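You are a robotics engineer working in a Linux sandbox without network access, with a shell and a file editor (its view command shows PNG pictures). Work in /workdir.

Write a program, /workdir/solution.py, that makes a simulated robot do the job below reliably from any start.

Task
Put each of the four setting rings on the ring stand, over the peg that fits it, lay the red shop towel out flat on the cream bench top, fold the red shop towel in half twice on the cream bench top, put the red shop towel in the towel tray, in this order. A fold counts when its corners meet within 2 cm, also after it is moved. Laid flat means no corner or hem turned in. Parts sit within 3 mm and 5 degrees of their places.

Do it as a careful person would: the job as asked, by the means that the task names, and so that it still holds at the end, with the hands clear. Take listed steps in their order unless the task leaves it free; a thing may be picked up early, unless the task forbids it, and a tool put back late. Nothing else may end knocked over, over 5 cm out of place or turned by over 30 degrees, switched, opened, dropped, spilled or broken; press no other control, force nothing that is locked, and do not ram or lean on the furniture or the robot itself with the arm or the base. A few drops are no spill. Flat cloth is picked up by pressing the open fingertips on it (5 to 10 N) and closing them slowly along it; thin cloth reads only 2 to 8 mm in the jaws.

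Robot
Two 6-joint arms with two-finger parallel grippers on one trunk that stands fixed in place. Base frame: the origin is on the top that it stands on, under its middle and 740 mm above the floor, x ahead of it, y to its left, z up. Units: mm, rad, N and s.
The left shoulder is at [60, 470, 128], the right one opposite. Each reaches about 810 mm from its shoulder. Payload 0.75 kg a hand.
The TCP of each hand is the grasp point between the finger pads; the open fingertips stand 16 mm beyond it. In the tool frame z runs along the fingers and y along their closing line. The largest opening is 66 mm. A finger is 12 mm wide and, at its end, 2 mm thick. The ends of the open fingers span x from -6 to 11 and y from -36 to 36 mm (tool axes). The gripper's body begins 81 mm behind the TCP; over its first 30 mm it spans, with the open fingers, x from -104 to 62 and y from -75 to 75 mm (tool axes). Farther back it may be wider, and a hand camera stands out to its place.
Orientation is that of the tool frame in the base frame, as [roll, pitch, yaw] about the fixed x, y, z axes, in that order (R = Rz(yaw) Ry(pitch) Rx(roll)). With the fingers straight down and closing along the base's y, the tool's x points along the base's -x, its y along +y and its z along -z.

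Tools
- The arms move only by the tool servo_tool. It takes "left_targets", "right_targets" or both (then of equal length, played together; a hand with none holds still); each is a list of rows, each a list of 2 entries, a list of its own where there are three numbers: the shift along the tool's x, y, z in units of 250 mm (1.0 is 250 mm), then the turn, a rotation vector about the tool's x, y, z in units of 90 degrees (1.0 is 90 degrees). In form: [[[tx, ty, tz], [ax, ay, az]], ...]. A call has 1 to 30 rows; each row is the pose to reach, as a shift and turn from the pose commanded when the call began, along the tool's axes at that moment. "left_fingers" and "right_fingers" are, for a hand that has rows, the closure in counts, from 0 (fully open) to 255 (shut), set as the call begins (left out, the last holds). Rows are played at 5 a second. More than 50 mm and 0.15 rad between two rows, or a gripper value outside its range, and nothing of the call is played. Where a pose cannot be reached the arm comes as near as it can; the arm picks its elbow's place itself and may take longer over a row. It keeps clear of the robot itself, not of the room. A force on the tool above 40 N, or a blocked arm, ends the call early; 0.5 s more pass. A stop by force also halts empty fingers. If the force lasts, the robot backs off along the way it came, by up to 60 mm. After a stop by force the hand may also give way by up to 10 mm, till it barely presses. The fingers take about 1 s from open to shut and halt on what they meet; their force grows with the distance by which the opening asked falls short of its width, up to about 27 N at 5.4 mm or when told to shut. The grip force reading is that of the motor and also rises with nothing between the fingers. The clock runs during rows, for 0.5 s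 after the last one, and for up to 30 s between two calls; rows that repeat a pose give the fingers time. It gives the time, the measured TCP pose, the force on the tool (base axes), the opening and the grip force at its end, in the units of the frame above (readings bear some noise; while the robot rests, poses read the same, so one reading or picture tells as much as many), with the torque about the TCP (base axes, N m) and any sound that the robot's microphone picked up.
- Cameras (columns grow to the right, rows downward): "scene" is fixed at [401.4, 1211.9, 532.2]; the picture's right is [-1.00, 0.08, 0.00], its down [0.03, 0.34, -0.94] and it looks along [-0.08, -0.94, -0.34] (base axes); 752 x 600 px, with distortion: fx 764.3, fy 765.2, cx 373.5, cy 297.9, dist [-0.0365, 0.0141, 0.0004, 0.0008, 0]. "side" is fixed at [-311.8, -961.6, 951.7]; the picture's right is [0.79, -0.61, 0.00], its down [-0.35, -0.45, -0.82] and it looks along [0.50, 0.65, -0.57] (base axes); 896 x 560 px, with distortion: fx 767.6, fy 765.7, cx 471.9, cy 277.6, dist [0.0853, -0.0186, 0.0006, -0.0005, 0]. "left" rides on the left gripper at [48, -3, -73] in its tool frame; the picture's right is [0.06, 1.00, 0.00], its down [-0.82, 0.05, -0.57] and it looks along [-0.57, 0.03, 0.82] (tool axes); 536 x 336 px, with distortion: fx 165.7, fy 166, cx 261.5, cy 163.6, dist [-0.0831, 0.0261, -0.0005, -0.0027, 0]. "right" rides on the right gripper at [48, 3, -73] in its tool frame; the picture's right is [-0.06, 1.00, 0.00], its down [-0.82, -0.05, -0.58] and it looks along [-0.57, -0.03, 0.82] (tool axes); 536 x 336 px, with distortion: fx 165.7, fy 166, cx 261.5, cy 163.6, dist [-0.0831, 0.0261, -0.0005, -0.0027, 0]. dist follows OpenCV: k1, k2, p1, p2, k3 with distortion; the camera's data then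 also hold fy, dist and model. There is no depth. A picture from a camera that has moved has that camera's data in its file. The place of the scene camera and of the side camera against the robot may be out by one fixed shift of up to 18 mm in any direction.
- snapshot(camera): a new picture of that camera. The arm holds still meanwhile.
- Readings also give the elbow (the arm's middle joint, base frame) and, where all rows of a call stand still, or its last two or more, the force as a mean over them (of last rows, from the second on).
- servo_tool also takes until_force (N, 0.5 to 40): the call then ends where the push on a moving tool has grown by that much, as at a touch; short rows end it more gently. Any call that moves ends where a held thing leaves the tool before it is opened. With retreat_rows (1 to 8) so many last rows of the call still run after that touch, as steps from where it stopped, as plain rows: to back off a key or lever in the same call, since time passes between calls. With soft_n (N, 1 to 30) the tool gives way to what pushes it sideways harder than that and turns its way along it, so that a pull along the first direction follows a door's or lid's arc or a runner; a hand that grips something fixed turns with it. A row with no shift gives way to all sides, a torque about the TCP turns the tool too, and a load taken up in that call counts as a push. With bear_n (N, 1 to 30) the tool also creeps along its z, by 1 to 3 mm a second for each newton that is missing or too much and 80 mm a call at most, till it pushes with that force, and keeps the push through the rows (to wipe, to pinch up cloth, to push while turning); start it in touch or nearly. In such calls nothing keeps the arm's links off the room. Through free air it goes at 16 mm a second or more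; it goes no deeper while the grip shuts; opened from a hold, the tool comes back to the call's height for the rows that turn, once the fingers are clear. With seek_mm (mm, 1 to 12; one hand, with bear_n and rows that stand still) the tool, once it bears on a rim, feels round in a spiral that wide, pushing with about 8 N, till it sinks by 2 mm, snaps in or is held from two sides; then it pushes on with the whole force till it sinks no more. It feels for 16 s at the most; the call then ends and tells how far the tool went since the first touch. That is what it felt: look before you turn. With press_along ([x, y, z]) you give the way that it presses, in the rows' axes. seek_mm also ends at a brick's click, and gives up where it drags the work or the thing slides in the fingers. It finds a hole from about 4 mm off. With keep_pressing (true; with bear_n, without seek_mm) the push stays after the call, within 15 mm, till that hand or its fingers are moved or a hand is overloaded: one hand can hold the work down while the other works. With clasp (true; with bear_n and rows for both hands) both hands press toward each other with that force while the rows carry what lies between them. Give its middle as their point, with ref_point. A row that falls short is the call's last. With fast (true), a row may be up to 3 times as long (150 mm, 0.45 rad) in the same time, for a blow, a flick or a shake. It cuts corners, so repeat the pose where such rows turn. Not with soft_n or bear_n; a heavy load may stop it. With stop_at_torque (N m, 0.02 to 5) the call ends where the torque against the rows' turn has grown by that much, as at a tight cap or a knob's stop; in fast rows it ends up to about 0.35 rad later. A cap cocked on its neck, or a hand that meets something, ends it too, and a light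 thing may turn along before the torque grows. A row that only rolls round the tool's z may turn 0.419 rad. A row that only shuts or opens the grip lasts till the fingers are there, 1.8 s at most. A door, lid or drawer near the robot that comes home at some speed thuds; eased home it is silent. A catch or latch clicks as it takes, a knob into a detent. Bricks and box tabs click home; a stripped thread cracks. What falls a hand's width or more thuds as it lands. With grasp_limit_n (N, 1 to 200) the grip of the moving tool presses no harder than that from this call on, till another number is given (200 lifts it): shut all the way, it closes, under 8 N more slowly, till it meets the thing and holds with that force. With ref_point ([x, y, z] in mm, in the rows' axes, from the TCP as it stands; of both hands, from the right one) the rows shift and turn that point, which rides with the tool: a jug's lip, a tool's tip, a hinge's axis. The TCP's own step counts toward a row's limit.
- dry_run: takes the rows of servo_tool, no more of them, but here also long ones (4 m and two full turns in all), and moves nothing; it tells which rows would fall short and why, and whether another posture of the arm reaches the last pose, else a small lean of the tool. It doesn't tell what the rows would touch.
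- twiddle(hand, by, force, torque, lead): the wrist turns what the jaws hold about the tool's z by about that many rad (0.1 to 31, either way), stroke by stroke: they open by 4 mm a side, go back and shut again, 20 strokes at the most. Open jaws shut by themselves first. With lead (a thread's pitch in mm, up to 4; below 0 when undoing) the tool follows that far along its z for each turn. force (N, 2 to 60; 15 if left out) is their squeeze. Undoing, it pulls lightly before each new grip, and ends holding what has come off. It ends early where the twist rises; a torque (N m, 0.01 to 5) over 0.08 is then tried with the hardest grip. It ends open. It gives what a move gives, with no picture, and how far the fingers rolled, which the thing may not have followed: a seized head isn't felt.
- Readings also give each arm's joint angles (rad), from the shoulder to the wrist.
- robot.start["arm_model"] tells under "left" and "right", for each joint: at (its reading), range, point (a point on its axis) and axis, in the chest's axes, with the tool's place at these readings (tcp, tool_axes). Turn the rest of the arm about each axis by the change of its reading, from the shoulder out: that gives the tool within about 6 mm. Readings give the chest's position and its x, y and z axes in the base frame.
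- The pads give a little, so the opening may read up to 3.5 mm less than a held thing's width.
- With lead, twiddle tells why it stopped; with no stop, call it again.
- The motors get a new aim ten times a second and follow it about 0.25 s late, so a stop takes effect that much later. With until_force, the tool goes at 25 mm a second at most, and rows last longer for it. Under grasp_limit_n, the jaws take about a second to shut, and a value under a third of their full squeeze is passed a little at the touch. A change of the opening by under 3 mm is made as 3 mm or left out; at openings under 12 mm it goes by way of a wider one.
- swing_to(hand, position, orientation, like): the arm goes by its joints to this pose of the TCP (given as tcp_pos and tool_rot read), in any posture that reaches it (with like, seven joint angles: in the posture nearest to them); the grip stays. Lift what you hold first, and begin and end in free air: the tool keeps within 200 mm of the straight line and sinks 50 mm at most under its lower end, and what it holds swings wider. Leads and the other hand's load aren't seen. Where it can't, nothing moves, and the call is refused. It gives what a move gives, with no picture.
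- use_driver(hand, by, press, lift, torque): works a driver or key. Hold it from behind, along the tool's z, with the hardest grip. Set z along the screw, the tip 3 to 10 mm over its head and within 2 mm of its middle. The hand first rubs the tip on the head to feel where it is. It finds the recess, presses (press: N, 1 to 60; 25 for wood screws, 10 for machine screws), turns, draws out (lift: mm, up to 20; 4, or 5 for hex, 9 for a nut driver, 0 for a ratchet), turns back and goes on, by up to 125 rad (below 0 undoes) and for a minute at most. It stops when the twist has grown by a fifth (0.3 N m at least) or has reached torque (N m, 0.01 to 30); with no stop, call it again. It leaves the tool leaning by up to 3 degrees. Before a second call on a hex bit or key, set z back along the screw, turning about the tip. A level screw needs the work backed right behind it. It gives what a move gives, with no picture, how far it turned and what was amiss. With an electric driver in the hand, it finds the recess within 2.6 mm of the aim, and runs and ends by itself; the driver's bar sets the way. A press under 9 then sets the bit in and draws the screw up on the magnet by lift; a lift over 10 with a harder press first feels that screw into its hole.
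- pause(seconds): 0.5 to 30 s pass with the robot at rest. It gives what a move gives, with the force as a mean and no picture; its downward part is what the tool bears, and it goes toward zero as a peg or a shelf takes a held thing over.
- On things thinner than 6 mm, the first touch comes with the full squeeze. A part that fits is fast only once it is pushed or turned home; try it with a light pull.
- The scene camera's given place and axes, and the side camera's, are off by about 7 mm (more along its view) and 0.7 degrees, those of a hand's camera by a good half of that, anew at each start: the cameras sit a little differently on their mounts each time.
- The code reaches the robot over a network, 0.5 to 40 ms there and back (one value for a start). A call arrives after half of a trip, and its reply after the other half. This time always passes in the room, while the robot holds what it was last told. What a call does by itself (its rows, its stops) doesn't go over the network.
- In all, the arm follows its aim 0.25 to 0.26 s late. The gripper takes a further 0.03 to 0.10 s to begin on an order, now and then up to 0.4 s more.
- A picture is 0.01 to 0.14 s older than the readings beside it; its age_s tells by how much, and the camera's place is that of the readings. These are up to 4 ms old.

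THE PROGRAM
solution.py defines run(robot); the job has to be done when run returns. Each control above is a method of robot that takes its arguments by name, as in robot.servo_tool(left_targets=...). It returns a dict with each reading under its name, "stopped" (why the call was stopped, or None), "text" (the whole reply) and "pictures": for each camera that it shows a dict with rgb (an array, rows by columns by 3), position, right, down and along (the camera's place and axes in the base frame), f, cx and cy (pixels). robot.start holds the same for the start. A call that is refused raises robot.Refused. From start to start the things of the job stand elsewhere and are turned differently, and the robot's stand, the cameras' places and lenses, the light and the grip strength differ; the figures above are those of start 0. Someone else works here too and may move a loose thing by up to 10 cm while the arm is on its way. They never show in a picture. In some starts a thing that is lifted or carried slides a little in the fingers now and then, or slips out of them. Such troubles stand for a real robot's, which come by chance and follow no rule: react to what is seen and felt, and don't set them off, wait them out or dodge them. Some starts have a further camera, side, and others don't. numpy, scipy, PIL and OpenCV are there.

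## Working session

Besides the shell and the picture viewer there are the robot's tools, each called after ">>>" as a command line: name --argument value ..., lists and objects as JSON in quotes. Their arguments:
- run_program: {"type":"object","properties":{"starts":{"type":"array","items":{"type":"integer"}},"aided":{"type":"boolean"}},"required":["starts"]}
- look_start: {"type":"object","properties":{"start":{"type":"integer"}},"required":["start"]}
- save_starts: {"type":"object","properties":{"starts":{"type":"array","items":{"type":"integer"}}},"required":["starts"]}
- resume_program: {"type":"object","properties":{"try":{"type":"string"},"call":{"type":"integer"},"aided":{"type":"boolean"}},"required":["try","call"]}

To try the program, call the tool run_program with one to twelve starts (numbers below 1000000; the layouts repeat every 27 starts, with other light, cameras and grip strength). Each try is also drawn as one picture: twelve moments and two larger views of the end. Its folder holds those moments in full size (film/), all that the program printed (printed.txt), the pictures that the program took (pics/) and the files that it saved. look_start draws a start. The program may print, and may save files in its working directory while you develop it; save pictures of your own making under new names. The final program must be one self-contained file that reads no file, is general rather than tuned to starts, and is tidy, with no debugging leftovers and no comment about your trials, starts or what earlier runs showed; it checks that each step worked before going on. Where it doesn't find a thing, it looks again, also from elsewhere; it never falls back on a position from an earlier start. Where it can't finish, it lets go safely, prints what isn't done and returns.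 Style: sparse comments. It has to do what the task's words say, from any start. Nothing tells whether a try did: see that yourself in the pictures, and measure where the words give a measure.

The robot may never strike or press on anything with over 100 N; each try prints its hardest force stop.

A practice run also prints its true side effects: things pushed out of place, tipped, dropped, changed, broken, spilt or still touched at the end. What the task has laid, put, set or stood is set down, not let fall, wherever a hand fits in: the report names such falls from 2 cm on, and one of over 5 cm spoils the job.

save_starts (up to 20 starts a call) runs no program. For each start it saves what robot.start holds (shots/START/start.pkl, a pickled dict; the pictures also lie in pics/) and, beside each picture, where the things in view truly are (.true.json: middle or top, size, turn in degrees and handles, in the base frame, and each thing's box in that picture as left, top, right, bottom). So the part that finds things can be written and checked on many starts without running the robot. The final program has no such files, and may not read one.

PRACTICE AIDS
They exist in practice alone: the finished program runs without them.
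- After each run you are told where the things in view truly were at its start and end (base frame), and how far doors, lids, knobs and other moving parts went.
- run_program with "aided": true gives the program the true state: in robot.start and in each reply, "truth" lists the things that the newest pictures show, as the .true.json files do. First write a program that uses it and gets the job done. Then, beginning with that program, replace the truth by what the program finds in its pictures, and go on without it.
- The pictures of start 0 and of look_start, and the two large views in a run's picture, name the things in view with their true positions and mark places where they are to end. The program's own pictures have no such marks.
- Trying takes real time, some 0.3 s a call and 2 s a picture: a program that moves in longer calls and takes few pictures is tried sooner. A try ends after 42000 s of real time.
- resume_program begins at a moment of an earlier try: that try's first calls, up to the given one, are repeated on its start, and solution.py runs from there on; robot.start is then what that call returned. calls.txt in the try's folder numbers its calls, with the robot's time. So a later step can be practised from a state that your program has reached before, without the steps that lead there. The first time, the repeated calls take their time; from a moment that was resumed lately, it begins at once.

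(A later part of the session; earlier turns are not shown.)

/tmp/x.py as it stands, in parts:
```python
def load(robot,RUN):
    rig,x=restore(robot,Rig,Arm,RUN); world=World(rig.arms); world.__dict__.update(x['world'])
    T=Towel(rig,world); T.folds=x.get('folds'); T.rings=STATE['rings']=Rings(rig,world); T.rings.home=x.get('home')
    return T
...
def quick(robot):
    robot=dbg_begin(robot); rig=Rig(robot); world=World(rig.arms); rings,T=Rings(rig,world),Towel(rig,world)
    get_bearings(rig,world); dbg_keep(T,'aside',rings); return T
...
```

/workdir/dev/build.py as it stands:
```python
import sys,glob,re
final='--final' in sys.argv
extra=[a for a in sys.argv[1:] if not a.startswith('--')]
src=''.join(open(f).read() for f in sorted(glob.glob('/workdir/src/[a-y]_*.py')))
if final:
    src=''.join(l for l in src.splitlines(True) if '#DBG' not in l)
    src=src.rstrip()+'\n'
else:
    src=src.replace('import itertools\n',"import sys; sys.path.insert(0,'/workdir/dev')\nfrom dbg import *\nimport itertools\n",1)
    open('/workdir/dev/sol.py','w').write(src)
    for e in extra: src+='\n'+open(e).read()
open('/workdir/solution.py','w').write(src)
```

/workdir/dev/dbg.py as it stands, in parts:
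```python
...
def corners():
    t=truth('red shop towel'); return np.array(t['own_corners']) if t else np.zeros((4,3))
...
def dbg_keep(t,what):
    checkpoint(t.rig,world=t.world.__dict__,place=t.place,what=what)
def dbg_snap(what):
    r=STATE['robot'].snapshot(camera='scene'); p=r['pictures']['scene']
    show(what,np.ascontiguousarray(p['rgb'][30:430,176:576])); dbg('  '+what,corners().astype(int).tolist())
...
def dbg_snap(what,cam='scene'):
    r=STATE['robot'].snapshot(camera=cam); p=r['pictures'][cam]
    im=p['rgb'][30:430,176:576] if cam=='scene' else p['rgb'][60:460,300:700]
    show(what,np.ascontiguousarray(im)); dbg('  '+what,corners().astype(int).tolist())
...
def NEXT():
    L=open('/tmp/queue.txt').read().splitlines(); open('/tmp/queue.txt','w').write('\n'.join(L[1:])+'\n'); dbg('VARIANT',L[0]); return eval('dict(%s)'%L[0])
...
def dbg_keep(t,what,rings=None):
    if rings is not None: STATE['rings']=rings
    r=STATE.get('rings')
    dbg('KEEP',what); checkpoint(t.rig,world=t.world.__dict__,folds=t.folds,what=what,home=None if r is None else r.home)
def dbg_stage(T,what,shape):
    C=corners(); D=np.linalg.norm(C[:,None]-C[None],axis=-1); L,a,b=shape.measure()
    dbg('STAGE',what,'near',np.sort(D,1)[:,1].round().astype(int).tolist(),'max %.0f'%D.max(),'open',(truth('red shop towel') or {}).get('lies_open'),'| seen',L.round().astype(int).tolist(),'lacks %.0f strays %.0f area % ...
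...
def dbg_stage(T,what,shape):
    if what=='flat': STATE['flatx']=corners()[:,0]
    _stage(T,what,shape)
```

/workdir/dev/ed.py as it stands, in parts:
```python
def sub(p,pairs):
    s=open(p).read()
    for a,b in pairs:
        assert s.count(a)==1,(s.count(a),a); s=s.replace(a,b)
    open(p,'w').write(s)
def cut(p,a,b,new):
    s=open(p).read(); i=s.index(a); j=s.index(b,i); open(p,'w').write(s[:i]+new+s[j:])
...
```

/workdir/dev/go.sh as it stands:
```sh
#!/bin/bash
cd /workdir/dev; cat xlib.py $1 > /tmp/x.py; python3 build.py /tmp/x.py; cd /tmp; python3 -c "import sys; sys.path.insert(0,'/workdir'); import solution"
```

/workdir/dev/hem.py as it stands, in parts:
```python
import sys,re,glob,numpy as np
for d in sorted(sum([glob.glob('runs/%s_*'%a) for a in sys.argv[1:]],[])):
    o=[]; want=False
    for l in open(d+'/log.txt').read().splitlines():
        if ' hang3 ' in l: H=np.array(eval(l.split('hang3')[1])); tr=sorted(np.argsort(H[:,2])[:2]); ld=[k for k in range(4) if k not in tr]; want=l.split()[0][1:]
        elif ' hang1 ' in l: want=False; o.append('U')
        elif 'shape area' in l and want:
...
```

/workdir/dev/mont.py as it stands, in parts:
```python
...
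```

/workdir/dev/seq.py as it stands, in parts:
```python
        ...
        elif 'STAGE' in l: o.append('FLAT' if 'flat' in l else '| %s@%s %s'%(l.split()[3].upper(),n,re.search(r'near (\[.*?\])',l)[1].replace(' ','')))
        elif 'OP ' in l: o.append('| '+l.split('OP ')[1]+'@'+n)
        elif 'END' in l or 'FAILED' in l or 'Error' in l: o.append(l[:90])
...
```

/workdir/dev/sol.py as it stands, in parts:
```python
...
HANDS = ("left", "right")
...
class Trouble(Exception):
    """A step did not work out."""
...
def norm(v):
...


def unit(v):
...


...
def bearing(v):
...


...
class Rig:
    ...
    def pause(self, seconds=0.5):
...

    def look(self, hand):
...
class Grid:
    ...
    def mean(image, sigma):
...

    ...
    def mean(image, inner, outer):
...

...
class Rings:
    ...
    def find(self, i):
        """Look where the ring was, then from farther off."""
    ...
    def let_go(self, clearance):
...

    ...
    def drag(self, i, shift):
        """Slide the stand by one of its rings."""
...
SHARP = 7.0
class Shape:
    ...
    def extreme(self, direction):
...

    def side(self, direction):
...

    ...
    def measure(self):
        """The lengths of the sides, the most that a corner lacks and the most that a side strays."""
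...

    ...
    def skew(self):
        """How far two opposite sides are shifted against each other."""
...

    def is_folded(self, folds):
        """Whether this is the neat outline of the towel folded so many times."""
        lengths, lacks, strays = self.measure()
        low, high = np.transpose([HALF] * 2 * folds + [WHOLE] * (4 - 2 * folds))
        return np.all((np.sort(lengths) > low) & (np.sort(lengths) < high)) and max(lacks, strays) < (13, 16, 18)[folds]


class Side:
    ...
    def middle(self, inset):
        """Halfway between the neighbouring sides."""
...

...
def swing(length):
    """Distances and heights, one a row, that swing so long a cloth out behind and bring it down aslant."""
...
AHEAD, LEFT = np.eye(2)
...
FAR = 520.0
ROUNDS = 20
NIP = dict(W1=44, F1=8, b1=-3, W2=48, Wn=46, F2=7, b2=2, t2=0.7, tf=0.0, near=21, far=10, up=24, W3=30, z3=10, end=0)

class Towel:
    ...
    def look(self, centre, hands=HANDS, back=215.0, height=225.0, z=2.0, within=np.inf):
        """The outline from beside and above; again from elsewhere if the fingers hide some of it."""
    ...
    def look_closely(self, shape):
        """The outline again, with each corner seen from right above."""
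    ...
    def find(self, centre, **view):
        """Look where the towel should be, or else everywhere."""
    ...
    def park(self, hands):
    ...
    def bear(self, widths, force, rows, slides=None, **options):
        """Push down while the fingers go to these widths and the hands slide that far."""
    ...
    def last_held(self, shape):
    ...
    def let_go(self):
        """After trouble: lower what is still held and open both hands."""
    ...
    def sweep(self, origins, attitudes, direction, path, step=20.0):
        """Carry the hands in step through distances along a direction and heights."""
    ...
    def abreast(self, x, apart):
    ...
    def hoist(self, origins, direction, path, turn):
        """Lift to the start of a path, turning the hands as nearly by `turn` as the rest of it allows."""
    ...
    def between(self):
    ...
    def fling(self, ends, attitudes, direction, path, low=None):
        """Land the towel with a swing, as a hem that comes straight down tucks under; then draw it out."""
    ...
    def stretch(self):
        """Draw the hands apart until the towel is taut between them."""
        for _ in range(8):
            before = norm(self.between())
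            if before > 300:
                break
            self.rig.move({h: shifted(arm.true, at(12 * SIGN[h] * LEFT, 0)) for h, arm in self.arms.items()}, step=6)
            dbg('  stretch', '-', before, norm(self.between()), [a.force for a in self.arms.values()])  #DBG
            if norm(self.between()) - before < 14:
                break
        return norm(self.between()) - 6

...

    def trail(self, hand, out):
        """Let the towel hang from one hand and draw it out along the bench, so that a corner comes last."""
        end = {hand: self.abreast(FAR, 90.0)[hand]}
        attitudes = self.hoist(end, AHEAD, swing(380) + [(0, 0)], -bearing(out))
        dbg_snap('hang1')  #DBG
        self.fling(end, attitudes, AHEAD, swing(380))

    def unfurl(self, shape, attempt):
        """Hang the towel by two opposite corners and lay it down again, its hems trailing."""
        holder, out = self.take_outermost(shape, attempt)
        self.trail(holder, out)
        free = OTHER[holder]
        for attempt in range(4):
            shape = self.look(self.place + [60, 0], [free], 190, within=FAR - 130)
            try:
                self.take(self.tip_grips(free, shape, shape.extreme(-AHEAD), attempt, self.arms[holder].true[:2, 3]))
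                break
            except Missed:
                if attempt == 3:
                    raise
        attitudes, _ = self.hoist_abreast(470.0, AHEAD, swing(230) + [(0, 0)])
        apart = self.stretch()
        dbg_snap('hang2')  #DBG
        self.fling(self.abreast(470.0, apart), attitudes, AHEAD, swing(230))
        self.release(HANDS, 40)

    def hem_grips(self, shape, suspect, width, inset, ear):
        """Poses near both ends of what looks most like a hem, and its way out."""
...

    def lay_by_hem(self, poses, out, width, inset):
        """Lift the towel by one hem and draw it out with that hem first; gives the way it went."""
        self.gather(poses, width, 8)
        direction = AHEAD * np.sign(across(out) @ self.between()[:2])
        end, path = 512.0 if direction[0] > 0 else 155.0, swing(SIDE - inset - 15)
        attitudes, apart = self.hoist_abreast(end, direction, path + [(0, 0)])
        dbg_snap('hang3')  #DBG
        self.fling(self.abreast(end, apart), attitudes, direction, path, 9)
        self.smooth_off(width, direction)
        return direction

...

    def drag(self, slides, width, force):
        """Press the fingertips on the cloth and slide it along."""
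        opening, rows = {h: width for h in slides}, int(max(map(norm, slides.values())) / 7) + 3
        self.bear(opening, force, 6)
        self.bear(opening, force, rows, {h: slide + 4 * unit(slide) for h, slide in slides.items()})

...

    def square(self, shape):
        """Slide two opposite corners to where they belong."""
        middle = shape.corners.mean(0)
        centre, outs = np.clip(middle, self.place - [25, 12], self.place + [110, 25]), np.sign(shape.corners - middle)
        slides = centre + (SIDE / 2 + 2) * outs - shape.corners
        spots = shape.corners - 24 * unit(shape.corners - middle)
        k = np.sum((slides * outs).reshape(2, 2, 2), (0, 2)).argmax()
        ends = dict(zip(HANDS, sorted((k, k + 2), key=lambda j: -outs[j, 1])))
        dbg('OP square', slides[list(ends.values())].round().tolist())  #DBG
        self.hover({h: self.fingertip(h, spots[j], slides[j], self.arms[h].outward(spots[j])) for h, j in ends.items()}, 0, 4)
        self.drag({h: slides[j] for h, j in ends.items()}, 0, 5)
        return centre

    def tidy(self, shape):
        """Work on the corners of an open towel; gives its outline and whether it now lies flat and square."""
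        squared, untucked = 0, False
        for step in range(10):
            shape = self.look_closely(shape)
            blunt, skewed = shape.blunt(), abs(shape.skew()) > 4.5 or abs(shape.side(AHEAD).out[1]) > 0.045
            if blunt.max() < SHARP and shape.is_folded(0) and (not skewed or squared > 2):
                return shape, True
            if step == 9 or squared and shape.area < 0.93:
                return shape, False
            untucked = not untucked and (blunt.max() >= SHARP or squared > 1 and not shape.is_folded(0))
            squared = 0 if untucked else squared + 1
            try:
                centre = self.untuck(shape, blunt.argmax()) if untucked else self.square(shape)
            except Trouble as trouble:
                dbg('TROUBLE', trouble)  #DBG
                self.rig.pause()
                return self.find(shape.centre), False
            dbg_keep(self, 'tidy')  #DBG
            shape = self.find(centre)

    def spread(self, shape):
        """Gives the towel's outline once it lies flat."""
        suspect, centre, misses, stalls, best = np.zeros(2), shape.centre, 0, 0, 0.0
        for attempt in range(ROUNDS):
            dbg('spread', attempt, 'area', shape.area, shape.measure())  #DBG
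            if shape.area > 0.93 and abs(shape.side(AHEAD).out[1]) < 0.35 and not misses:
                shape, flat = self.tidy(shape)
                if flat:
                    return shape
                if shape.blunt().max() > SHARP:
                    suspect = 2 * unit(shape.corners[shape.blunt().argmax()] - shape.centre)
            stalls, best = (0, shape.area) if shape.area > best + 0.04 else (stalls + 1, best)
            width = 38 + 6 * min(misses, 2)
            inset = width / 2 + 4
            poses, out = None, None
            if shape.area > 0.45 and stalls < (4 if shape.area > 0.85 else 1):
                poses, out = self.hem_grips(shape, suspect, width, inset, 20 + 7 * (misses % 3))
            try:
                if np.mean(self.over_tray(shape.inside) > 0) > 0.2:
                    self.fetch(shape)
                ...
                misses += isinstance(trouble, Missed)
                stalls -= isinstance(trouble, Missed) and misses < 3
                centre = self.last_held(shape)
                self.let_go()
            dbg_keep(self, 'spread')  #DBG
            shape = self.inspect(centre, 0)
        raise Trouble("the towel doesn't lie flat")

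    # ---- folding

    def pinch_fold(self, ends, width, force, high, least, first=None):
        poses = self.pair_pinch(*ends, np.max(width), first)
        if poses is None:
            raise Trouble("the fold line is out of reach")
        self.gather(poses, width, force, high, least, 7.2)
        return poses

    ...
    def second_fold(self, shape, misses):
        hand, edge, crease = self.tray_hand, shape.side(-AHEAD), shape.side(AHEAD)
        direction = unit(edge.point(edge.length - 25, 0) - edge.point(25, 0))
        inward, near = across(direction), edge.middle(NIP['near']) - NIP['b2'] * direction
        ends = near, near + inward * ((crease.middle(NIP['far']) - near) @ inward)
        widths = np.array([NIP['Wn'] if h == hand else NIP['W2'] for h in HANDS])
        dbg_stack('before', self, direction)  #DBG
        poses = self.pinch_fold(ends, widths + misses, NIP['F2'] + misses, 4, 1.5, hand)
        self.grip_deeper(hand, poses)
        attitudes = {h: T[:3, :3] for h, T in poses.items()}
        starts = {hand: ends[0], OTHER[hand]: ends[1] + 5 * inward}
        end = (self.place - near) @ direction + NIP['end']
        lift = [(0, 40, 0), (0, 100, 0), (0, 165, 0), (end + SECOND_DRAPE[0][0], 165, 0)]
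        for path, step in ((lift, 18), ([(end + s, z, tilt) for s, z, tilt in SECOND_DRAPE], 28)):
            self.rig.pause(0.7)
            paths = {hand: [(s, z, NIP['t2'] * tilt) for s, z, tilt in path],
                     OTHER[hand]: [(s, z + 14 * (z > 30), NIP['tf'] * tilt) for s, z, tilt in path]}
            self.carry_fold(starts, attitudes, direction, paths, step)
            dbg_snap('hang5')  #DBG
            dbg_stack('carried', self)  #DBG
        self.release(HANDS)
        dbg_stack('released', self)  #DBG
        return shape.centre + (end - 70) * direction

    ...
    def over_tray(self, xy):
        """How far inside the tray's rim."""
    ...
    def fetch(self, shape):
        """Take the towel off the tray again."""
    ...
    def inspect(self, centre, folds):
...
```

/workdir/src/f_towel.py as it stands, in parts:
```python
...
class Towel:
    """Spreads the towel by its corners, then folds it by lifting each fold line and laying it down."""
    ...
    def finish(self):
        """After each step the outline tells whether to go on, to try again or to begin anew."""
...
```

View /tmp/m.png

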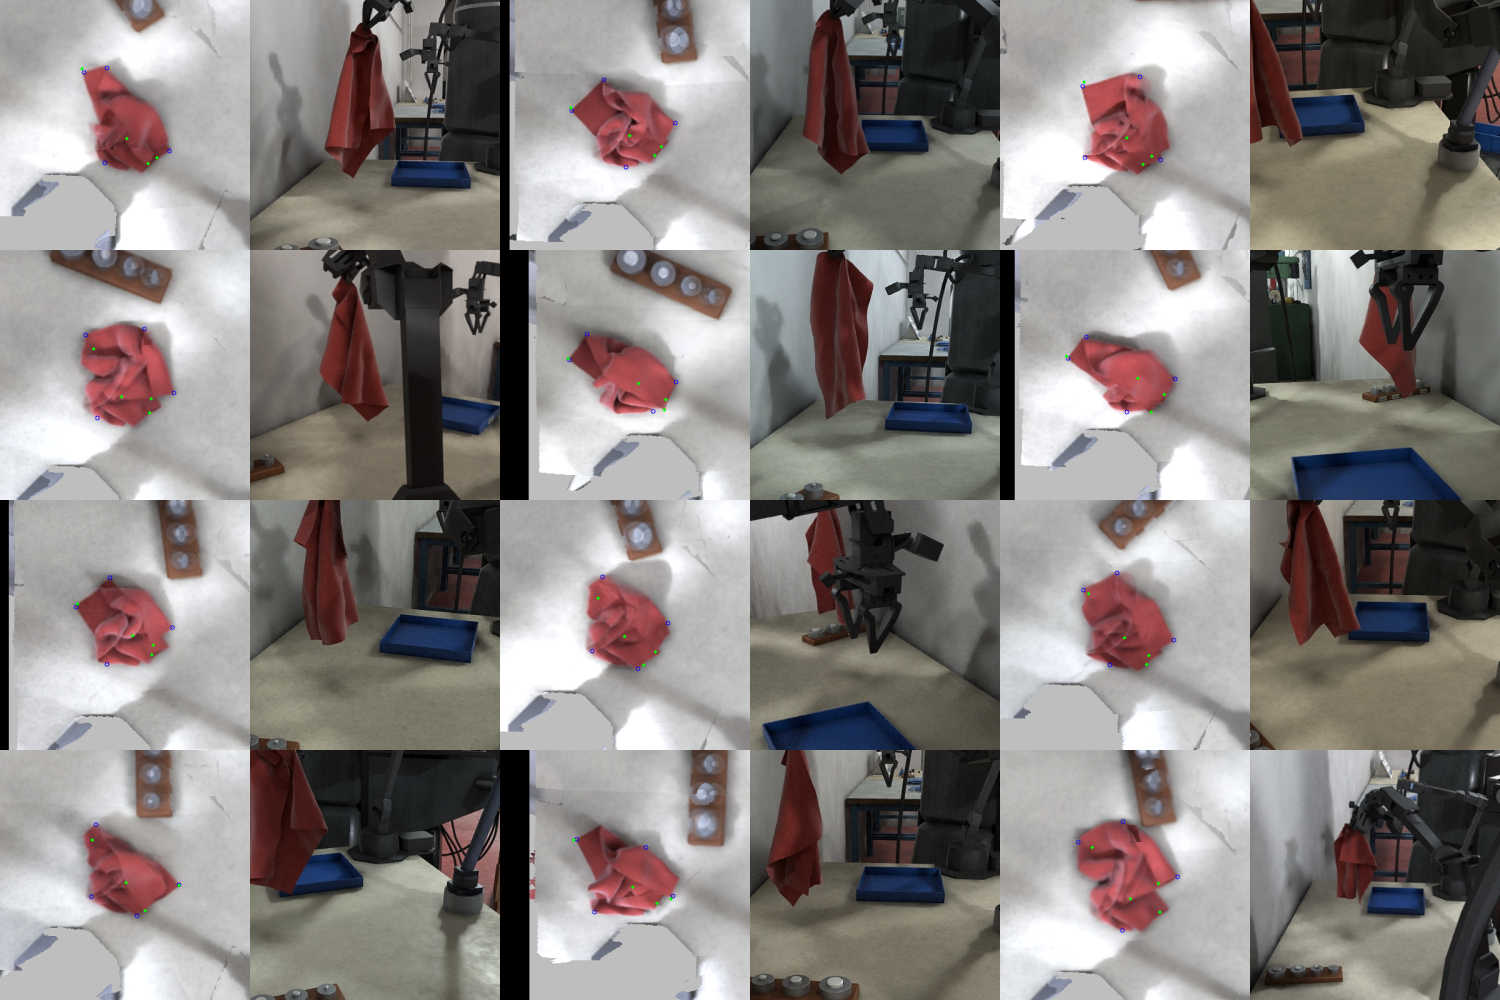

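```bash
cd /workdir && cp -r src src_bak128 && cat dev/ed.py && grep -h " stretch " runs/128_*/log.txt | awk '{d=$6-$5; printf "%d:%.0f ", $5, d} END {print ""}' | cut -c1-1200; grep -h "stopped" runs/128_*/log.txt | sed 's/.*TROUBLE//; s/row [0-9]*//' | cut -c1-90 | sort | uniq -c
```

```text
def sub(p,pairs):
    s=open(p).read()
    for a,b in pairs:
        assert s.count(a)==1,(s.count(a),a); s=s.replace(a,b)
    open(p,'w').write(s)
def cut(p,a,b,new):
    s=open(p).read(); i=s.index(a); j=s.index(b,i); open(p,'w').write(s[:i]+new+s[j:])
A,E,F='src/a_core.py','src/e_shape.py','src/f_towel.py'
150:15 211:18 254:20 274:8 249:22 271:22 293:18 134:18 132:23 155:22 177:18 196:10 256:15 271:9 210:21 232:17 249:11 235:13 294:20 265:19 283:10 211:22 233:22 255:23 278:21 298:18 267:22 289:18 263:23 286:17 270:23 293:23 259:20 279:9 229:24 253:21 274:15 288:9 271:23 294:16 204:21 225:20 245:11 220:22 243:24 266:20 286:15 272:22 294:18 211:23 233:22 256:18 273:12 212:23 235:17 252:6 243:22 265:22 287:16 284:21 271:22 292:21 221:23 243:22 265:21 286:20 211:22 233:22 255:17 272:10 193:22 215:22 237:22 260:22 282:22 298:22 244:25 268:22 290:16 222:24 246:22 269:18 287:11 189:22 211:21 232:16 248:10 206:21 227:16 243:12 170:23 193:21 215:18 233:15 248:9 
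      1  stopped (left hand): the held thing left the tool; the commanded pose is now the measured
      7  stopped in  (left hand): the held thing left the tool; the commanded pose is now the meas
      2  stopped in  (right hand): the held thing left the tool; the commanded pose is now the mea
```

```bash
cd /workdir && python3 - <<'E'
import sys; sys.path.insert(0,'dev')
from ed import *
sub(F,[("- before < 14:","- before < 19.5:"),("return norm(self.between()) - 6","return norm(self.between()) - 4"),
('''    def trail(self, hand, out):
        """Let the towel hang from one hand and draw it out along the bench, so that a corner comes last."""
        end = {hand: self.abreast(FAR, 90.0)[hand]}
        attitudes = self.hoist(end, AHEAD, swing(380) + [(0, 0)], -bearing(out))
        dbg_snap('hang1')  #DBG
        self.fling(end, attitudes, AHEAD, swing(380))
''','''    def trail(self, hand, out, length=380):
        """Let the towel hang from one hand and draw it out along the bench, so that a corner comes last."""
        end = {hand: self.abreast(FAR, 90.0)[hand]}
        attitudes = self.hoist(end, AHEAD, swing(length) + [(0, 0)], -bearing(out))
        dbg_snap('hang1')  #DBG
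        self.fling(end, attitudes, AHEAD, swing(length))

    def draw_out(self, hand):
        """Raise a trailed towel that has buckled and lay it down at its full length."""
        end, path = {hand: self.abreast(FAR, 90.0)[hand]}, [(-300, 330), (-170, 230), (-20, 50), (0, 20)]
        self.sweep(end, self.hoist(end, AHEAD, path, 0.0), AHEAD, path[1:], 35)
'''),
('''        for attempt in range(4):
            shape = self.look(self.place + [60, 0], [free], 190, within=FAR - 130)
''','''        for attempt in range(4):
            shape = self.look(self.place + [60, 0], [free], 190, within=FAR - 130)
            if not attempt and shape.extreme(-AHEAD)[0] > FAR - 235:
                dbg('OP redraw')  #DBG
                self.park([free])
                self.draw_out(holder)
                shape = self.look(self.place + [60, 0], [free], 190, within=FAR - 130)
'''),
('''    def lay_by_hem(self, poses, out, width, inset):
        """Lift the towel by one hem and draw it out with that hem first; gives the way it went."""
''','''    def lay_by_hem(self, poses, out, width, inset):
        """Lift the towel by one hem and draw it out toward `out`, turned along x; gives the way it went."""
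'''),
("b2=2, t2=0.7","b2=4, t2=0.8, skew=2"),
("ends = near, near + inward * ((crease.middle(NIP['far']) - near) @ inward)","ends = near, near + inward * ((crease.middle(NIP['far']) - near) @ inward) + NIP['skew'] * direction"),
])
sub(F,[("def trail(self, hand, out, length=380)","def trail(self, hand, out)"),("swing(length) + [(0, 0)], -bearing","swing(380) + [(0, 0)], -bearing"),("AHEAD, swing(length))","AHEAD, swing(380))")])
cut(F,"    def drag(self, slides","    def square(self","")
sub(F,[("        self.drag({h: slides[j] for h, j in ends.items()}, 0, 5)\n","""        shut, rows = dict.fromkeys(HANDS, 0), int(norm(slides[[k, k + 2]]).max() / 7) + 3
        self.bear(shut, 5, 6)
        self.bear(shut, 5, rows, {h: slides[j] + 4 * unit(slides[j]) for h, j in ends.items()})
""")])
cut(F,"    def tidy(self","    # ---- folding",'''    def tidy(self, shape):
        """Square an open towel up; gives its outline and whether it now lies flat."""
        for step in range(4):
            shape = self.look_closely(shape)
            blunt, skewed = shape.blunt().max(), abs(shape.skew()) > 4.5 or abs(shape.side(AHEAD).out[1]) > 0.045
            flat = blunt < SHARP and shape.is_folded(0)
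            if flat and not skewed or step == 3 or blunt > SHARP + 1.5 or shape.area < 0.93:
                return shape, flat
            try:
                centre = self.square(shape)
            except Trouble as trouble:
                dbg('TROUBLE', trouble)  #DBG
                self.rig.pause()
                return self.find(shape.centre), False
            dbg_keep(self, 'tidy')  #DBG
            shape = self.find(centre)

    def spread(self, shape):
        """Gives the towel's outline once it lies flat."""
        suspect, laid, misses, stalls, best = np.zeros(2), False, 0, 0, 0.0
        for attempt in range(ROUNDS):
            dbg('spread', attempt, 'area', shape.area, shape.measure())  #DBG
            if shape.area > (0.94 if laid else 0.98) and abs(shape.side(AHEAD).out[1]) < 0.35 and not misses:
                shape, flat = self.tidy(shape)
                if flat:
                    return shape
                if laid and shape.blunt().max() > SHARP:
                    suspect = 2 * unit(shape.corners[shape.blunt().argmax()] - shape.centre)
            stalls, best = (0, shape.area) if shape.area > best + 0.04 else (stalls + 1, best)
            width = 38 + 6 * min(misses, 2)
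            inset = width / 2 + 4
            poses, out = None, None
            if shape.area > 0.45 and stalls < (9 if shape.area > 0.75 else 1):
                poses, out = self.hem_grips(shape, suspect, width, inset, 20 + 7 * (misses % 3))
            try:
                if np.mean(self.over_tray(shape.inside) > 0) > 0.2:
                    self.fetch(shape)
                    centre, best = self.place + [140, 0], 0.0
                elif poses is not None:
                    # what has curled under does so again, unless the towel is turned over
                    over = laid and shape.area > 0.8
                    dbg('OP ' + ('flip' if over else 'plain'))  #DBG
                    suspect = self.lay_by_hem(poses, -out if over else out, width, inset)
                    centre, laid = self.place + [60 + 75 * suspect[0], 0], not over
                else:
                    self.unfurl(shape, misses)
                    suspect, laid, centre, best = AHEAD, False, self.place + [100, 0], 0.0
                misses = 0
            except Trouble as trouble:
                dbg('TROUBLE', trouble)  #DBG
                misses += isinstance(trouble, Missed)
                stalls -= isinstance(trouble, Missed) and misses < 3
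                centre = self.last_held(shape)
                self.let_go()
            dbg_keep(self, 'spread')  #DBG
            shape = self.inspect(centre, 0)
        raise Trouble("the towel doesn't lie flat")

''')
sub(F,[("ROUNDS = 20","ROUNDS = 40")])
sub(E,[("(13, 16, 18)[folds]","(11, 16, 18)[folds]")])
E
grep -h "STACK \(before\|released\)" runs/128_*/log.txt | cut -d' ' -f4,7- | paste - - | cut -c1-200
```

```text
before long [-160,-149,155,154] side [-4,0,6,-2] z [1,1,1,1] MAX 316	released long [-12,4,11,-2] side [-3,9,3,-9] z [6,1,1,6] MAX 24
before long [-159,-156,159,157] side [-6,-1,7,1] z [2,1,1,1] MAX 318	released long [-13,-5,16,3] side [-5,0,6,0] z [1,1,3,1] MAX 32
before long [-160,-156,160,156] side [0,8,-1,-7] z [1,1,1,3] MAX 319	released long [-4,1,4,-1] side [2,6,3,-12] z [1,1,2,7] MAX 18
before long [-158,-155,157,155] side [0,1,3,-4] z [2,1,5,4] MAX 315	released long [-10,5,6,-2] side [6,6,-3,-9] z [1,1,5,5] MAX 18
before long [-156,-159,156,160] side [-4,0,5,-1] z [2,1,3,4] MAX 319	released long [-8,3,4,0] side [12,-5,3,-10] z [1,2,8,8] MAX 23
before long [-160,-153,158,156] side [-1,1,4,-3] z [2,1,1,7] MAX 318	released long [-9,-3,13,-2] side [1,7,1,-10] z [1,1,2,7] MAX 22
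before long [-155,-157,156,155] side [-5,-2,5,3] z [6,4,1,1] MAX 313	released long [-4,1,2,1] side [4,-1,-1,-3] z [1,2,3,4] MAX 9
before long [-156,-159,157,158] side [-4,-3,4,2] z [5,1,1,6] MAX 317	released long [-19,9,9,0] side [18,-1,-5,-12] z [1,2,4,6] MAX 36
before long [-153,-160,151,162] side [-5,4,-4,5] z [7,1,10,8] MAX 321	released long [-16,9,6,0] side [-6,5,4,-3] z [1,2,17,13] MAX 28
before long [-155,-155,154,157] side [-4,-1,9,-4] z [8,1,11,12] MAX 312	released long [-59,18,26,15] side [34,-15,2,-21] z [1,1,14,1] MAX 92
before long [-155,-157,155,157] side [3,4,-2,-6] z [17,4,1,2] MAX 314	released long [-19,5,9,5] side [14,1,-3,-11] z [1,1,6,6] MAX 35
```

```bash
cd /workdir && sed -i 's/skew=2,/skew=-2.5,/' src/f_towel.py && cat > dev/x_w3.py <<'E'
_inspect=Towel.inspect
def _spy(s,c,f):
    if STATE['t']>LIMIT and not f: raise Trouble('time')
    return _inspect(s,c,f)
Towel.inspect=_spy; LIMIT=750
def run0(robot):
    T=quick(robot)
    try: T.finish(); dbg('END done')
    except Trouble as e: dbg('FAILED',e)
E
cat > dev/x_k4.py <<'E'
_inspect=Towel.inspect
def _spy(s,c,f):
    if STATE['t']>STATE['limit'] and not f: raise Trouble('time')
    return _inspect(s,c,f)
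Towel.inspect=_spy
def run0(robot):
    v=NEXT(); T=load(robot,v['ck']); STATE['limit']=STATE['t']+v.get('t',260); STATE['laid']=v.get('laid',True)
    try: dbg_stage(T,'flat',T.spread(T.find(corners()[:,:2].mean(0))))
    except Trouble as e: dbg('FAILED',e)
E
python3 - <<'E'
import sys; sys.path.insert(0,'dev')
from ed import *
sub(F,[("np.zeros(2), False, 0, 0, 0.0\n","np.zeros(2), False, 0, 0, 0.0\n        laid = STATE.get('laid')  #DBG\n")])
E
bash dev/go.sh x_k4.py; for s in 126 131 132; do grep -B1 -A0 "checkpoint" runs/128_start$s/log.txt | grep -A1 "KEEP spread" | grep checkpoint | awk '{printf "%s ",$4}'; echo; done
printf "ck='128_start126/ck_430'\n" > /tmp/queue.txt; ls runs/128_start126/ck_43*
```

```text
361 382 406 430 651 872 
316 353 374 397 417 453 487 498 522 752 776 800 1033 
323 333 356 392 413 484 508 532 756 989 
runs/128_start126/ck_430.pkl
```

```bash
cd /workdir && bash dev/go.sh x_w3.py
```

```text
(no output)
```

>>> run_program --starts '[145,148,156,172,175,183]' --aided true

```text
start 145: the program ran to its end; ended at 839 s after 510 calls; force stops 0; side effects: none; picture: runs/129_start145/film.png
truly, at the start (base frame, mm): ring stand middle [523.0, 306.0, 21.0], turned 7.0 degrees; tiny setting ring middle [628.0, -235.0, 8.0], turned -108.0 degrees; small setting ring middle [564.0, -315.0, 8.0], turned 28.0 degrees; middle setting ring middle [498.0, -215.0, 8.0], turned 88.0 degrees; large setting ring middle [581.0, -113.0, 8.0], turned 62.0 degrees; red shop towel middle [303.0, 429.0, 20.0], its own corners [[286.0, 424.0, 1.0], [237.0, 378.0, 16.0], [253.0, 390.0, 19.0], [338.0, 532.0, 1.0]], 22% lying open; cream bench top top [335.0, 30.0, 0.0], turned -90.0 degrees; towel tray top [320.0,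 -320.0, 4.0], turned -90.0 degrees; towel tray middle [320.0, -320.0, 15.0], turned -90.0 degrees
truly, at the end (base frame, mm): ring stand middle [523.0, 306.0, 21.0], turned 7.0 degrees; tiny setting ring middle [628.0, -235.0, 8.0], turned -108.0 degrees; small setting ring middle [564.0, -315.0, 8.0], turned 28.0 degrees; middle setting ring middle [498.0, -215.0, 8.0], turned 88.0 degrees; large setting ring middle [583.0, -114.0, 8.0], turned 60.0 degrees; red shop towel middle [321.0, -334.0, 8.0], its own corners [[244.0, -258.0, 9.0], [257.0, -253.0, 8.0], [256.0, -256.0, 25.0], [246.0, -261.0, 5.0]], 27% lying open; cream bench top top [335.0, 30.0, 0.0], turned -90.0 degrees; towel tray top [320.0, -320.0, 4.0], turned -90.0 degrees; towel tray middle [320.0, -320.0, 15.0], turned -90.0 degrees

start 148: the program ran to its end; ended at 828 s after 500 calls; force stops 0; side effects: none; picture: runs/129_start148/film.png
truly, at the start (base frame, mm): ring stand middle [579.0, 304.0, 21.0], turned -146.0 degrees; tiny setting ring middle [404.0, -546.0, 8.0], turned -106.0 degrees; small setting ring middle [540.0, -369.0, 8.0], turned -37.0 degrees; middle setting ring middle [526.0, -223.0, 8.0], turned -151.0 degrees; large setting ring middle [652.0, -296.0, 8.0], turned -109.0 degrees; red shop towel middle [265.0, 337.0, 17.0], its own corners [[238.0, 333.0, 1.0], [201.0, 272.0, 7.0], [188.0, 291.0, 29.0], [381.0, 425.0, 1.0]], 24% lying open; cream bench top top [335.0, 30.0, 0.0], turned -90.0 degrees; towel tray top [320.0, -320.0, 4.0], turned -90.0 degrees; towel tray middle [320.0, -320.0, 15.0], turned -90.0 degrees
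truly, at the end (base frame, mm): ring stand middle [579.0, 304.0, 21.0], turned -146.0 degrees; tiny setting ring middle [404.0, -546.0, 8.0], turned -106.0 degrees; small setting ring middle [540.0, -369.0, 8.0], turned -37.0 degrees; middle setting ring middle [526.0, -223.0, 8.0], turned -151.0 degrees; large setting ring middle [652.0, -296.0, 8.0], turned -109.0 degrees; red shop towel middle [460.0, 59.0, 12.0], its own corners [[463.0, 174.0, 1.0], [431.0, 93.0, 1.0], [492.0, -4.0, 6.0], [490.0, 56.0, 5.0]], 24% lying open; cream bench top top [335.0, 30.0, 0.0], turned -90.0 degrees; towel tray top [320.0, -320.0, 4.0], turned -90.0 degrees; towel tray middle [320.0, -320.0, 15.0], turned -90.0 degrees

start 156: the program ran to its end; ended at 384 s after 255 calls; force stops 0; side effects: none; picture: runs/129_start156/film.png
truly, at the start (base frame, mm): ring stand middle [521.0, 284.0, 21.0], turned -60.0 degrees; tiny setting ring middle [607.0, 20.0, 8.0], turned -121.0 degrees; small setting ring middle [561.0, -173.0, 8.0], turned 176.0 degrees; middle setting ring middle [539.0, -287.0, 8.0], turned 64.0 degrees; large setting ring middle [554.0, -81.0, 8.0], turned -105.0 degrees; red shop towel middle [285.0, 348.0, 17.0], its own corners [[265.0, 345.0, 1.0], [212.0, 300.0, 18.0], [229.0, 296.0, 18.0], [356.0, 419.0, 1.0]], 26% lying open; cream bench top top [335.0, 30.0, 0.0], turned -90.0 degrees; towel tray top [320.0, -320.0, 4.0], turned -90.0 degrees; towel tray middle [320.0, -320.0, 15.0], turned -90.0 degrees
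truly, at the end (base frame, mm): ring stand middle [521.0, 284.0, 21.0], turned -60.0 degrees; tiny setting ring middle [607.0, 20.0, 8.0], turned -121.0 degrees; small setting ring middle [561.0, -173.0, 8.0], turned 176.0 degrees; middle setting ring middle [539.0, -287.0, 8.0], turned 64.0 degrees; large setting ring middle [554.0, -81.0, 8.0], turned -105.0 degrees; red shop towel middle [326.0, -337.0, 10.0], its own corners [[253.0, -257.0, 13.0], [268.0, -258.0, 5.0], [266.0, -253.0, 10.0], [260.0, -258.0, 13.0]], 27% lying open; cream bench top top [335.0, 30.0, 0.0], turned -90.0 degrees; towel tray top [320.0, -320.0, 4.0], turned -90.0 degrees; towel tray middle [320.0, -320.0, 15.0], turned -90.0 degrees

start 172: the program ran to its end; ended at 835 s after 522 calls; force stops 0; side effects: none; picture: runs/129_start172/film.png
truly, at the start (base frame, mm): ring stand middle [523.0, 306.0, 21.0], turned 7.0 degrees; tiny setting ring middle [628.0, -235.0, 8.0], turned -108.0 degrees; small setting ring middle [564.0, -315.0, 8.0], turned 28.0 degrees; middle setting ring middle [498.0, -215.0, 8.0], turned 88.0 degrees; large setting ring middle [581.0, -113.0, 8.0], turned 62.0 degrees; red shop towel middle [303.0, 429.0, 20.0], its own corners [[286.0, 424.0, 1.0], [237.0, 378.0, 16.0], [253.0, 390.0, 19.0], [338.0, 532.0, 1.0]], 22% lying open; cream bench top top [335.0, 30.0, 0.0], turned -90.0 degrees; towel tray top [320.0, -320.0, 4.0], turned -90.0 degrees; towel tray middle [320.0, -320.0, 15.0], turned -90.0 degrees
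truly, at the end (base frame, mm): ring stand middle [523.0, 306.0, 21.0], turned 7.0 degrees; tiny setting ring middle [628.0, -235.0, 8.0], turned -108.0 degrees; small setting ring middle [564.0, -315.0, 8.0], turned 28.0 degrees; middle setting ring middle [498.0, -215.0, 8.0], turned 88.0 degrees; large setting ring middle [590.0, -114.0, 8.0], turned 61.0 degrees; red shop towel middle [436.0, 9.0, 7.0], its own corners [[459.0, 220.0, 1.0], [393.0, -80.0, 1.0], [459.0, -162.0, 1.0], [298.0, 12.0, 4.0]], 40% lying open; cream bench top top [335.0, 30.0, 0.0], turned -90.0 degrees; towel tray top [320.0, -320.0, 4.0], turned -90.0 degrees; towel tray middle [320.0, -320.0, 15.0], turned -90.0 degrees

start 175: the program ran to its end; ended at 772 s after 462 calls; force stops 0; side effects: none; picture: runs/129_start175/film.png
truly, at the start (base frame, mm): ring stand middle [579.0, 304.0, 21.0], turned -146.0 degrees; tiny setting ring middle [404.0, -546.0, 8.0], turned -106.0 degrees; small setting ring middle [540.0, -369.0, 8.0], turned -37.0 degrees; middle setting ring middle [526.0, -223.0, 8.0], turned -151.0 degrees; large setting ring middle [652.0, -296.0, 8.0], turned -109.0 degrees; red shop towel middle [265.0, 337.0, 17.0], its own corners [[238.0, 333.0, 1.0], [201.0, 272.0, 7.0], [188.0, 291.0, 29.0], [381.0, 425.0, 1.0]], 24% lying open; cream bench top top [335.0, 30.0, 0.0], turned -90.0 degrees; towel tray top [320.0, -320.0, 4.0], turned -90.0 degrees; towel tray middle [320.0, -320.0, 15.0], turned -90.0 degrees
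truly, at the end (base frame, mm): ring stand middle [579.0, 304.0, 21.0], turned -146.0 degrees; tiny setting ring middle [404.0, -546.0, 8.0], turned -106.0 degrees; small setting ring middle [540.0, -369.0, 8.0], turned -37.0 degrees; middle setting ring middle [526.0, -223.0, 8.0], turned -151.0 degrees; large setting ring middle [652.0, -296.0, 8.0], turned -109.0 degrees; red shop towel middle [408.0, 34.0, 3.0], its own corners [[307.0, -116.0, 1.0], [260.0, 188.0, 11.0], [564.0, 183.0, 1.0], [551.0, -127.0, 8.0]], 90% lying open; cream bench top top [335.0, 30.0, 0.0], turned -90.0 degrees; towel tray top [320.0, -320.0, 4.0], turned -90.0 degrees; towel tray middle [320.0, -320.0, 15.0], turned -90.0 degrees

start 183: the program ran to its end; ended at 408 s after 273 calls; force stops 0; side effects: none; picture: runs/129_start183/film.png
truly, at the start (base frame, mm): ring stand middle [521.0, 284.0, 21.0], turned -60.0 degrees; tiny setting ring middle [607.0, 20.0, 8.0], turned -121.0 degrees; small setting ring middle [561.0, -173.0, 8.0], turned 176.0 degrees; middle setting ring middle [539.0, -287.0, 8.0], turned 64.0 degrees; large setting ring middle [554.0, -81.0, 8.0], turned -105.0 degrees; red shop towel middle [285.0, 348.0, 17.0], its own corners [[265.0, 345.0, 1.0], [212.0, 300.0, 18.0], [229.0, 296.0, 18.0], [356.0, 419.0, 1.0]], 26% lying open; cream bench top top [335.0, 30.0, 0.0], turned -90.0 degrees; towel tray top [320.0, -320.0, 4.0], turned -90.0 degrees; towel tray middle [320.0, -320.0, 15.0], turned -90.0 degrees
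truly, at the end (base frame, mm): ring stand middle [521.0, 284.0, 21.0], turned -60.0 degrees; tiny setting ring middle [607.0, 20.0, 8.0], turned -121.0 degrees; small setting ring middle [561.0, -173.0, 8.0], turned 176.0 degrees; middle setting ring middle [539.0, -287.0, 8.0], turned 64.0 degrees; large setting ring middle [554.0, -81.0, 8.0], turned -105.0 degrees; red shop towel middle [319.0, -338.0, 9.0], its own corners [[240.0, -264.0, 15.0], [258.0, -264.0, 5.0], [252.0, -259.0, 9.0], [247.0, -262.0, 13.0]], 27% lying open; cream bench top top [335.0, 30.0, 0.0], turned -90.0 degrees; towel tray top [320.0, -320.0, 4.0], turned -90.0 degrees; towel tray middle [320.0, -320.0, 15.0], turned -90.0 degrees
```

```bash
cd /workdir; sed -i "s/o.append('| '+l.split('OP ')\[1\]+'@'+n)/o.append({'plain':'','flip':'FLIP','redraw':'redraw'}.get(l.split('OP ')[1],'|sq'+n))/" dev/seq.py; python3 dev/seq.py 129; python3 dev/hem.py 129; grep -h "STACK \(released\|stowed\)" runs/129_*/log.txt | cut -d' ' -f4,7- 
```

```text
129_start145 .23 | U139 .41 .54  | L171 t01 .63  | L195 t03 1.0 (.2 .5 .2 B5/10/7) |sq216 1.0 (.3 .1 .2 .6) FLAT .53 | STEP1@250 [7,7,6,6] .27 | STEP2@276 [11,13,13,11] | U284 .30 redraw .31 .59  | L324 t23 .97 (.-3 A64/3/17 .3 .3) FLIP | L354 t01 .91  | L378 t23 .98 (.1 B21/20/6 .4 .3) |sq402 .99 (.1 B0/12/5 .4 .2) |sq419 1.0 (.1 B3/12/6 .2 .3) FLAT .53 | STEP1@453 [8,13,13,8] !miss .52 | STEP1@467 [8,12,12,8] .26 | STEP2@493 [8,15,16,8] .27 | STEP3@510 [5,14,17,5] [510 838s] END done
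129_start148 .24 | U138 .36 .72  | L172 t23 1.0 (.-3 A14/1/2 .2 .1) |sq193 1.0 (.0 A14/1/3 .1 .2) FLAT .53 | STEP1@227 [5,9,9,5] .27 | STEP2@253 [16,11,11,22] !miss .28 | STEP2@267 [16,11,11,23] !miss .28 | STEP2@281 [16,11,11,23] | U289 .37 .48  | L323 t23 1.0 (.1 .3 .3 .3) FLAT .53 | STEP1@361 [5,8,8,5] .27 | STEP2@387 [14,7,7,14] !miss .28 | STEP2@401 [14,8,8,14] !miss .28 | STEP2@415 [14,8,8,14] !miss .28 | STEP2@429 [14,7,7,14] | U437 .23 redraw .18 !the towel is out of r .20 | U462 .23 redraw .21 [500 828s] FAILED time
129_start156 .26 | U138 .44 .61  | L174 t23 1.0 (.4 .2 .3 .3) FLAT .52 | STEP1@212 [8,9,9,8] .26 | STEP2@238 [6,13,7,6] .27 | STEP3@255 [7,7,7,7] [255 384s] END done
129_start172 .23 | U139 .43 .54  | L174 t12 1.0 (.-3 .4 .2 .2) |sq195 1.0 (.-1 .3 .1 .2) FLAT .52 | STEP1@229 [8,8,5,5] .27 | STEP2@255 [7,33,31,7] | U263 .34 .66  | L297 t23 .99 (.-2 .1 .4 A51/1/13) FLIP | L327 t23 .91  | L354 t01 1.0 (B12/6/1 A62/1/10 .1 .1) FLIP | L384 t01 .90  | L411 t23 1.0 (.3 .0 .3 .2) |sq432 1.0 (.4 .1 .2 .2) FLAT .53 | STEP1@466 [6,9,9,6] .27 | STEP2@492 [10,17,17,10] | U500 .38 [522 835s] FAILED time
129_start175 .24 | U138 .35 .60  | L173 t23 1.0 (.-2 .2 .1 .4) |sq194 1.0 (.1 .3 .2 .4) FLAT !miss 1.0 | STEP0@225 [307,312,312,307] !miss 1.0 | STEP0@239 [307,313,313,307] .54 | STEP1@256 [8,6,6,8] .27 | STEP2@282 [11,107,11,12] !miss .27 | STEP2@296 [11,107,11,13] | U304 .25 redraw .35 | U343 .25 redraw .30 .58  !miss .60  | L396 t01 .98 (.2 A48/1/18 .1 B68/6/24) FLIP | L429 t23 .86  | L453 t01 [462 772s] FAILED time
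129_start183 .25 | U138 .36 .65  | L175 t23 1.0 (.5 .2 B4/11/4 .3) |sq196 1.0 (.4 .1 .2 .2) FLAT .53 | STEP1@230 [7,7,7,7] .27 | STEP2@256 [12,36,9,9] .28 | STEP3@273 [8,9,7,7] [273 408s] END done
129_start145 U | 0.63 | 195-< 1.02 lead[1:1/1 2:0/1] trail[0:-3/1 3:0/10] | U | 324-< 0.97 lead[0:2/1 1:18/3] trail[2:-4/1 3:-2/1] | 354+< 0.91 lead[2:21/9 3:23/28] trail[0:-5/3 1:2/22] | 378+> 0.99 lead[0:-1/5 1:1/20] trail[2:4/9 3:2/7]
129_start148 U | 172+< 1.00 lead[0:2/1 1:-2/1] trail[2:-6/1 3:-8/1] | U | 323+< 1.03 lead[0:4/1 1:4/6] trail[2:-5/6 3:-2/5] | U | U
129_start156 U | 174+< 1.01 lead[0:6/4 1:5/2] trail[2:-8/5 3:-2/1]
129_start172 U | 174+< 1.01 lead[0:-3/1 3:-1/1] trail[1:-1/8 2:-4/1] | U | 297+< 0.99 lead[0:-1/1 1:-2/1] trail[2:-3/1 3:31/1] | 327-> 0.91 lead[0:24/3 1:30/8] trail[2:-3/1 3:10/23] | 354-< 1.00 lead[2:-2/1 3:4/9] trail[0:-3/6 1:35/1] | 384+> 0.90 lead[2:25/4 3:26/7] trail[0:-1/1 1:-2/2] | 411+< 1.01 lead[0:1/2 1:-4/1] trail[2:0/7 3:-6/1] | U
129_start175 U | 173+< 1.02 lead[0:3/1 1:3/2] trail[2:-7/2 3:-7/1] | U | 396+< 0.98 lead[2:3/1 3:5/6] trail[0:-9/2 1:9/1] | 429-< 0.86 lead[0:43/12 1:32/1] trail[2:-7/4 3:4/23]
129_start183 U | 175+< 1.01 lead[0:6/6 1:5/2] trail[2:-5/11 3:-3/1]
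released long [-12,10,7,-6] side [-3,13,4,-14] z [1,1,7,1] MAX 31
released long [-6,0,5,1] side [-5,-6,8,4] z [1,6,3,19] MAX 17
stowed long [-4,-1,4,1] side [-5,-7,6,5] z [5,9,8,25] MAX 14
released long [-10,-1,12,-1] side [-10,-13,21,3] z [1,6,8,8] MAX 39
released long [-6,-4,9,0] side [-12,-11,16,7] z [1,8,10,5] MAX 32
released long [-5,5,1,-1] side [10,3,-3,-9] z [1,6,8,7] MAX 19
stowed long [-2,3,-1,0] side [6,4,-2,-9] z [5,10,13,13] MAX 15
released long [-6,-10,23,-6] side [-9,24,1,-16] z [2,1,9,1] MAX 40
released long [-12,5,7,1] side [-13,-12,16,9] z [1,5,5,8] MAX 35
released long [-62,25,23,15] side [56,-21,-9,-25] z [1,1,3,3] MAX 116
released long [-17,11,6,0] side [23,0,-7,-17] z [1,3,5,5] MAX 43
stowed long [-2,3,0,-2] side [9,3,-2,-9] z [5,9,13,15] MAX 18
```

```bash
cd /workdir && grep -h "STACK" runs/129_*/log.txt | grep -v -e stowed -e raised | cut -d' ' -f4- | sed 's/long //; s/side //; s/MAX.*//' | paste - - - - - | sed 's/before \[[^]]*\]/B/; s/again/A/; s/carried \[[^]]*\]/C/g; s/released \[[^]]*\]/R/' | awk '{print $1,$3,$5,"|",$7,$8,"|",$13,$14,$15,$17,"|",$18,$19,$20,$22,"|",$23,$24,$25}'; cd runs; python3 ../dev/mont.py /tmp/m.png 6 250 $(for d in 129_start*; do ls $d/*_hang5.png $d/*_shape.png | sort | grep -A1 hang5 | grep -v '^--'; done | head -30)
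```

```text
B [-3,3,3,-3] [2,1,3,5] | [3.4, 3.6] | C [-9,-9,-2,19] [0,14,3,-16] [33,17,29,48] | C [-12,11,8,-7] [-3,13,4,-15] [1,1,7,1] | R [-12,10,7,-6] [-3,13,4,-14]
B [-2,2,2,-1] [8,1,1,14] | [66.1, 66.1] | A [3.1, 4.9] [-3,-2,3,3] | z [9,1,1,13] C [-2,-8,6,4] | z [35,31,34,44] C
R [-5,-6,8,4] [1,6,3,19] | [-153,-160,157,155] [-1,-3,4,0] | 3.4] [-117,-122,119,120] [-9,-16,14,11] [15,1,2,3] | C [-10,7,-1,5] [-9,-13,25,-3] [38,33,29,43] | C [-11,-2,13,-1] [-10,-13,21,3]
R [-10,-13,21,3] [1,6,8,8] | [-158,-155,157,156] [-4,-1,5,0] | 3.8] [-124,-123,125,122] [-16,-13,17,12] [8,1,4,3] | C [-7,12,-6,1] [-18,-8,19,7] [39,36,31,43] | C [-6,-3,9,0] [-12,-12,16,7]
R [-12,-11,16,7] [1,8,10,5] | [-153,-159,152,159] [-2,5,0,-2] | 3.8] [-118,-126,120,125] [-1,4,-1,-1] [3,1,5,8] | C [-12,-5,7,10] [7,5,-1,-10] [32,24,40,47] | C [-5,5,1,-1] [10,3,-3,-10]
R [10,3,-3,-9] [1,6,8,7] | [-157,-156,158,154] [-1,7,-4,-3] | 3.2] [-126,-138,139,124] [0,14,-4,-9] [1,1,1,3] | C [-10,3,6,1] [-7,13,7,-14] [34,20,16,54] | C [-7,-9,23,-7] [-9,25,0,-15]
R [-9,24,1,-16] [2,1,9,1] | [-156,-158,155,159] [-7,2,4,0] | 4.1] [-119,-128,122,124] [-18,-11,15,15] [2,1,1,5] | C [-44,16,9,20] [2,-14,9,3] [39,32,38,47] | C [-12,5,7,1] [-13,-11,16,9]
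R [-13,-12,16,9] [1,5,5,8] | [-159,-158,157,159] [-3,2,4,-3] | 4.2] [-125,-126,125,126] [-9,-6,10,5] [4,1,1,4] | C [-20,-2,6,15] [-1,-3,11,-7] [30,24,35,46] | C [-61,25,22,14] [56,-21,-9,-25]
R [56,-21,-9,-25] [1,1,3,3] | [-156,-159,156,159] [-2,3,2,-3] | 4.0] [-122,-125,123,124] [1,0,0,-2] [3,1,5,7] | C [-35,1,14,20] [6,7,-1,-13] [33,26,41,49] | C [-17,12,6,-1] [24,0,-7,-17]
R [23,0,-7,-17] [1,3,5,5] |   |     |     |   
```

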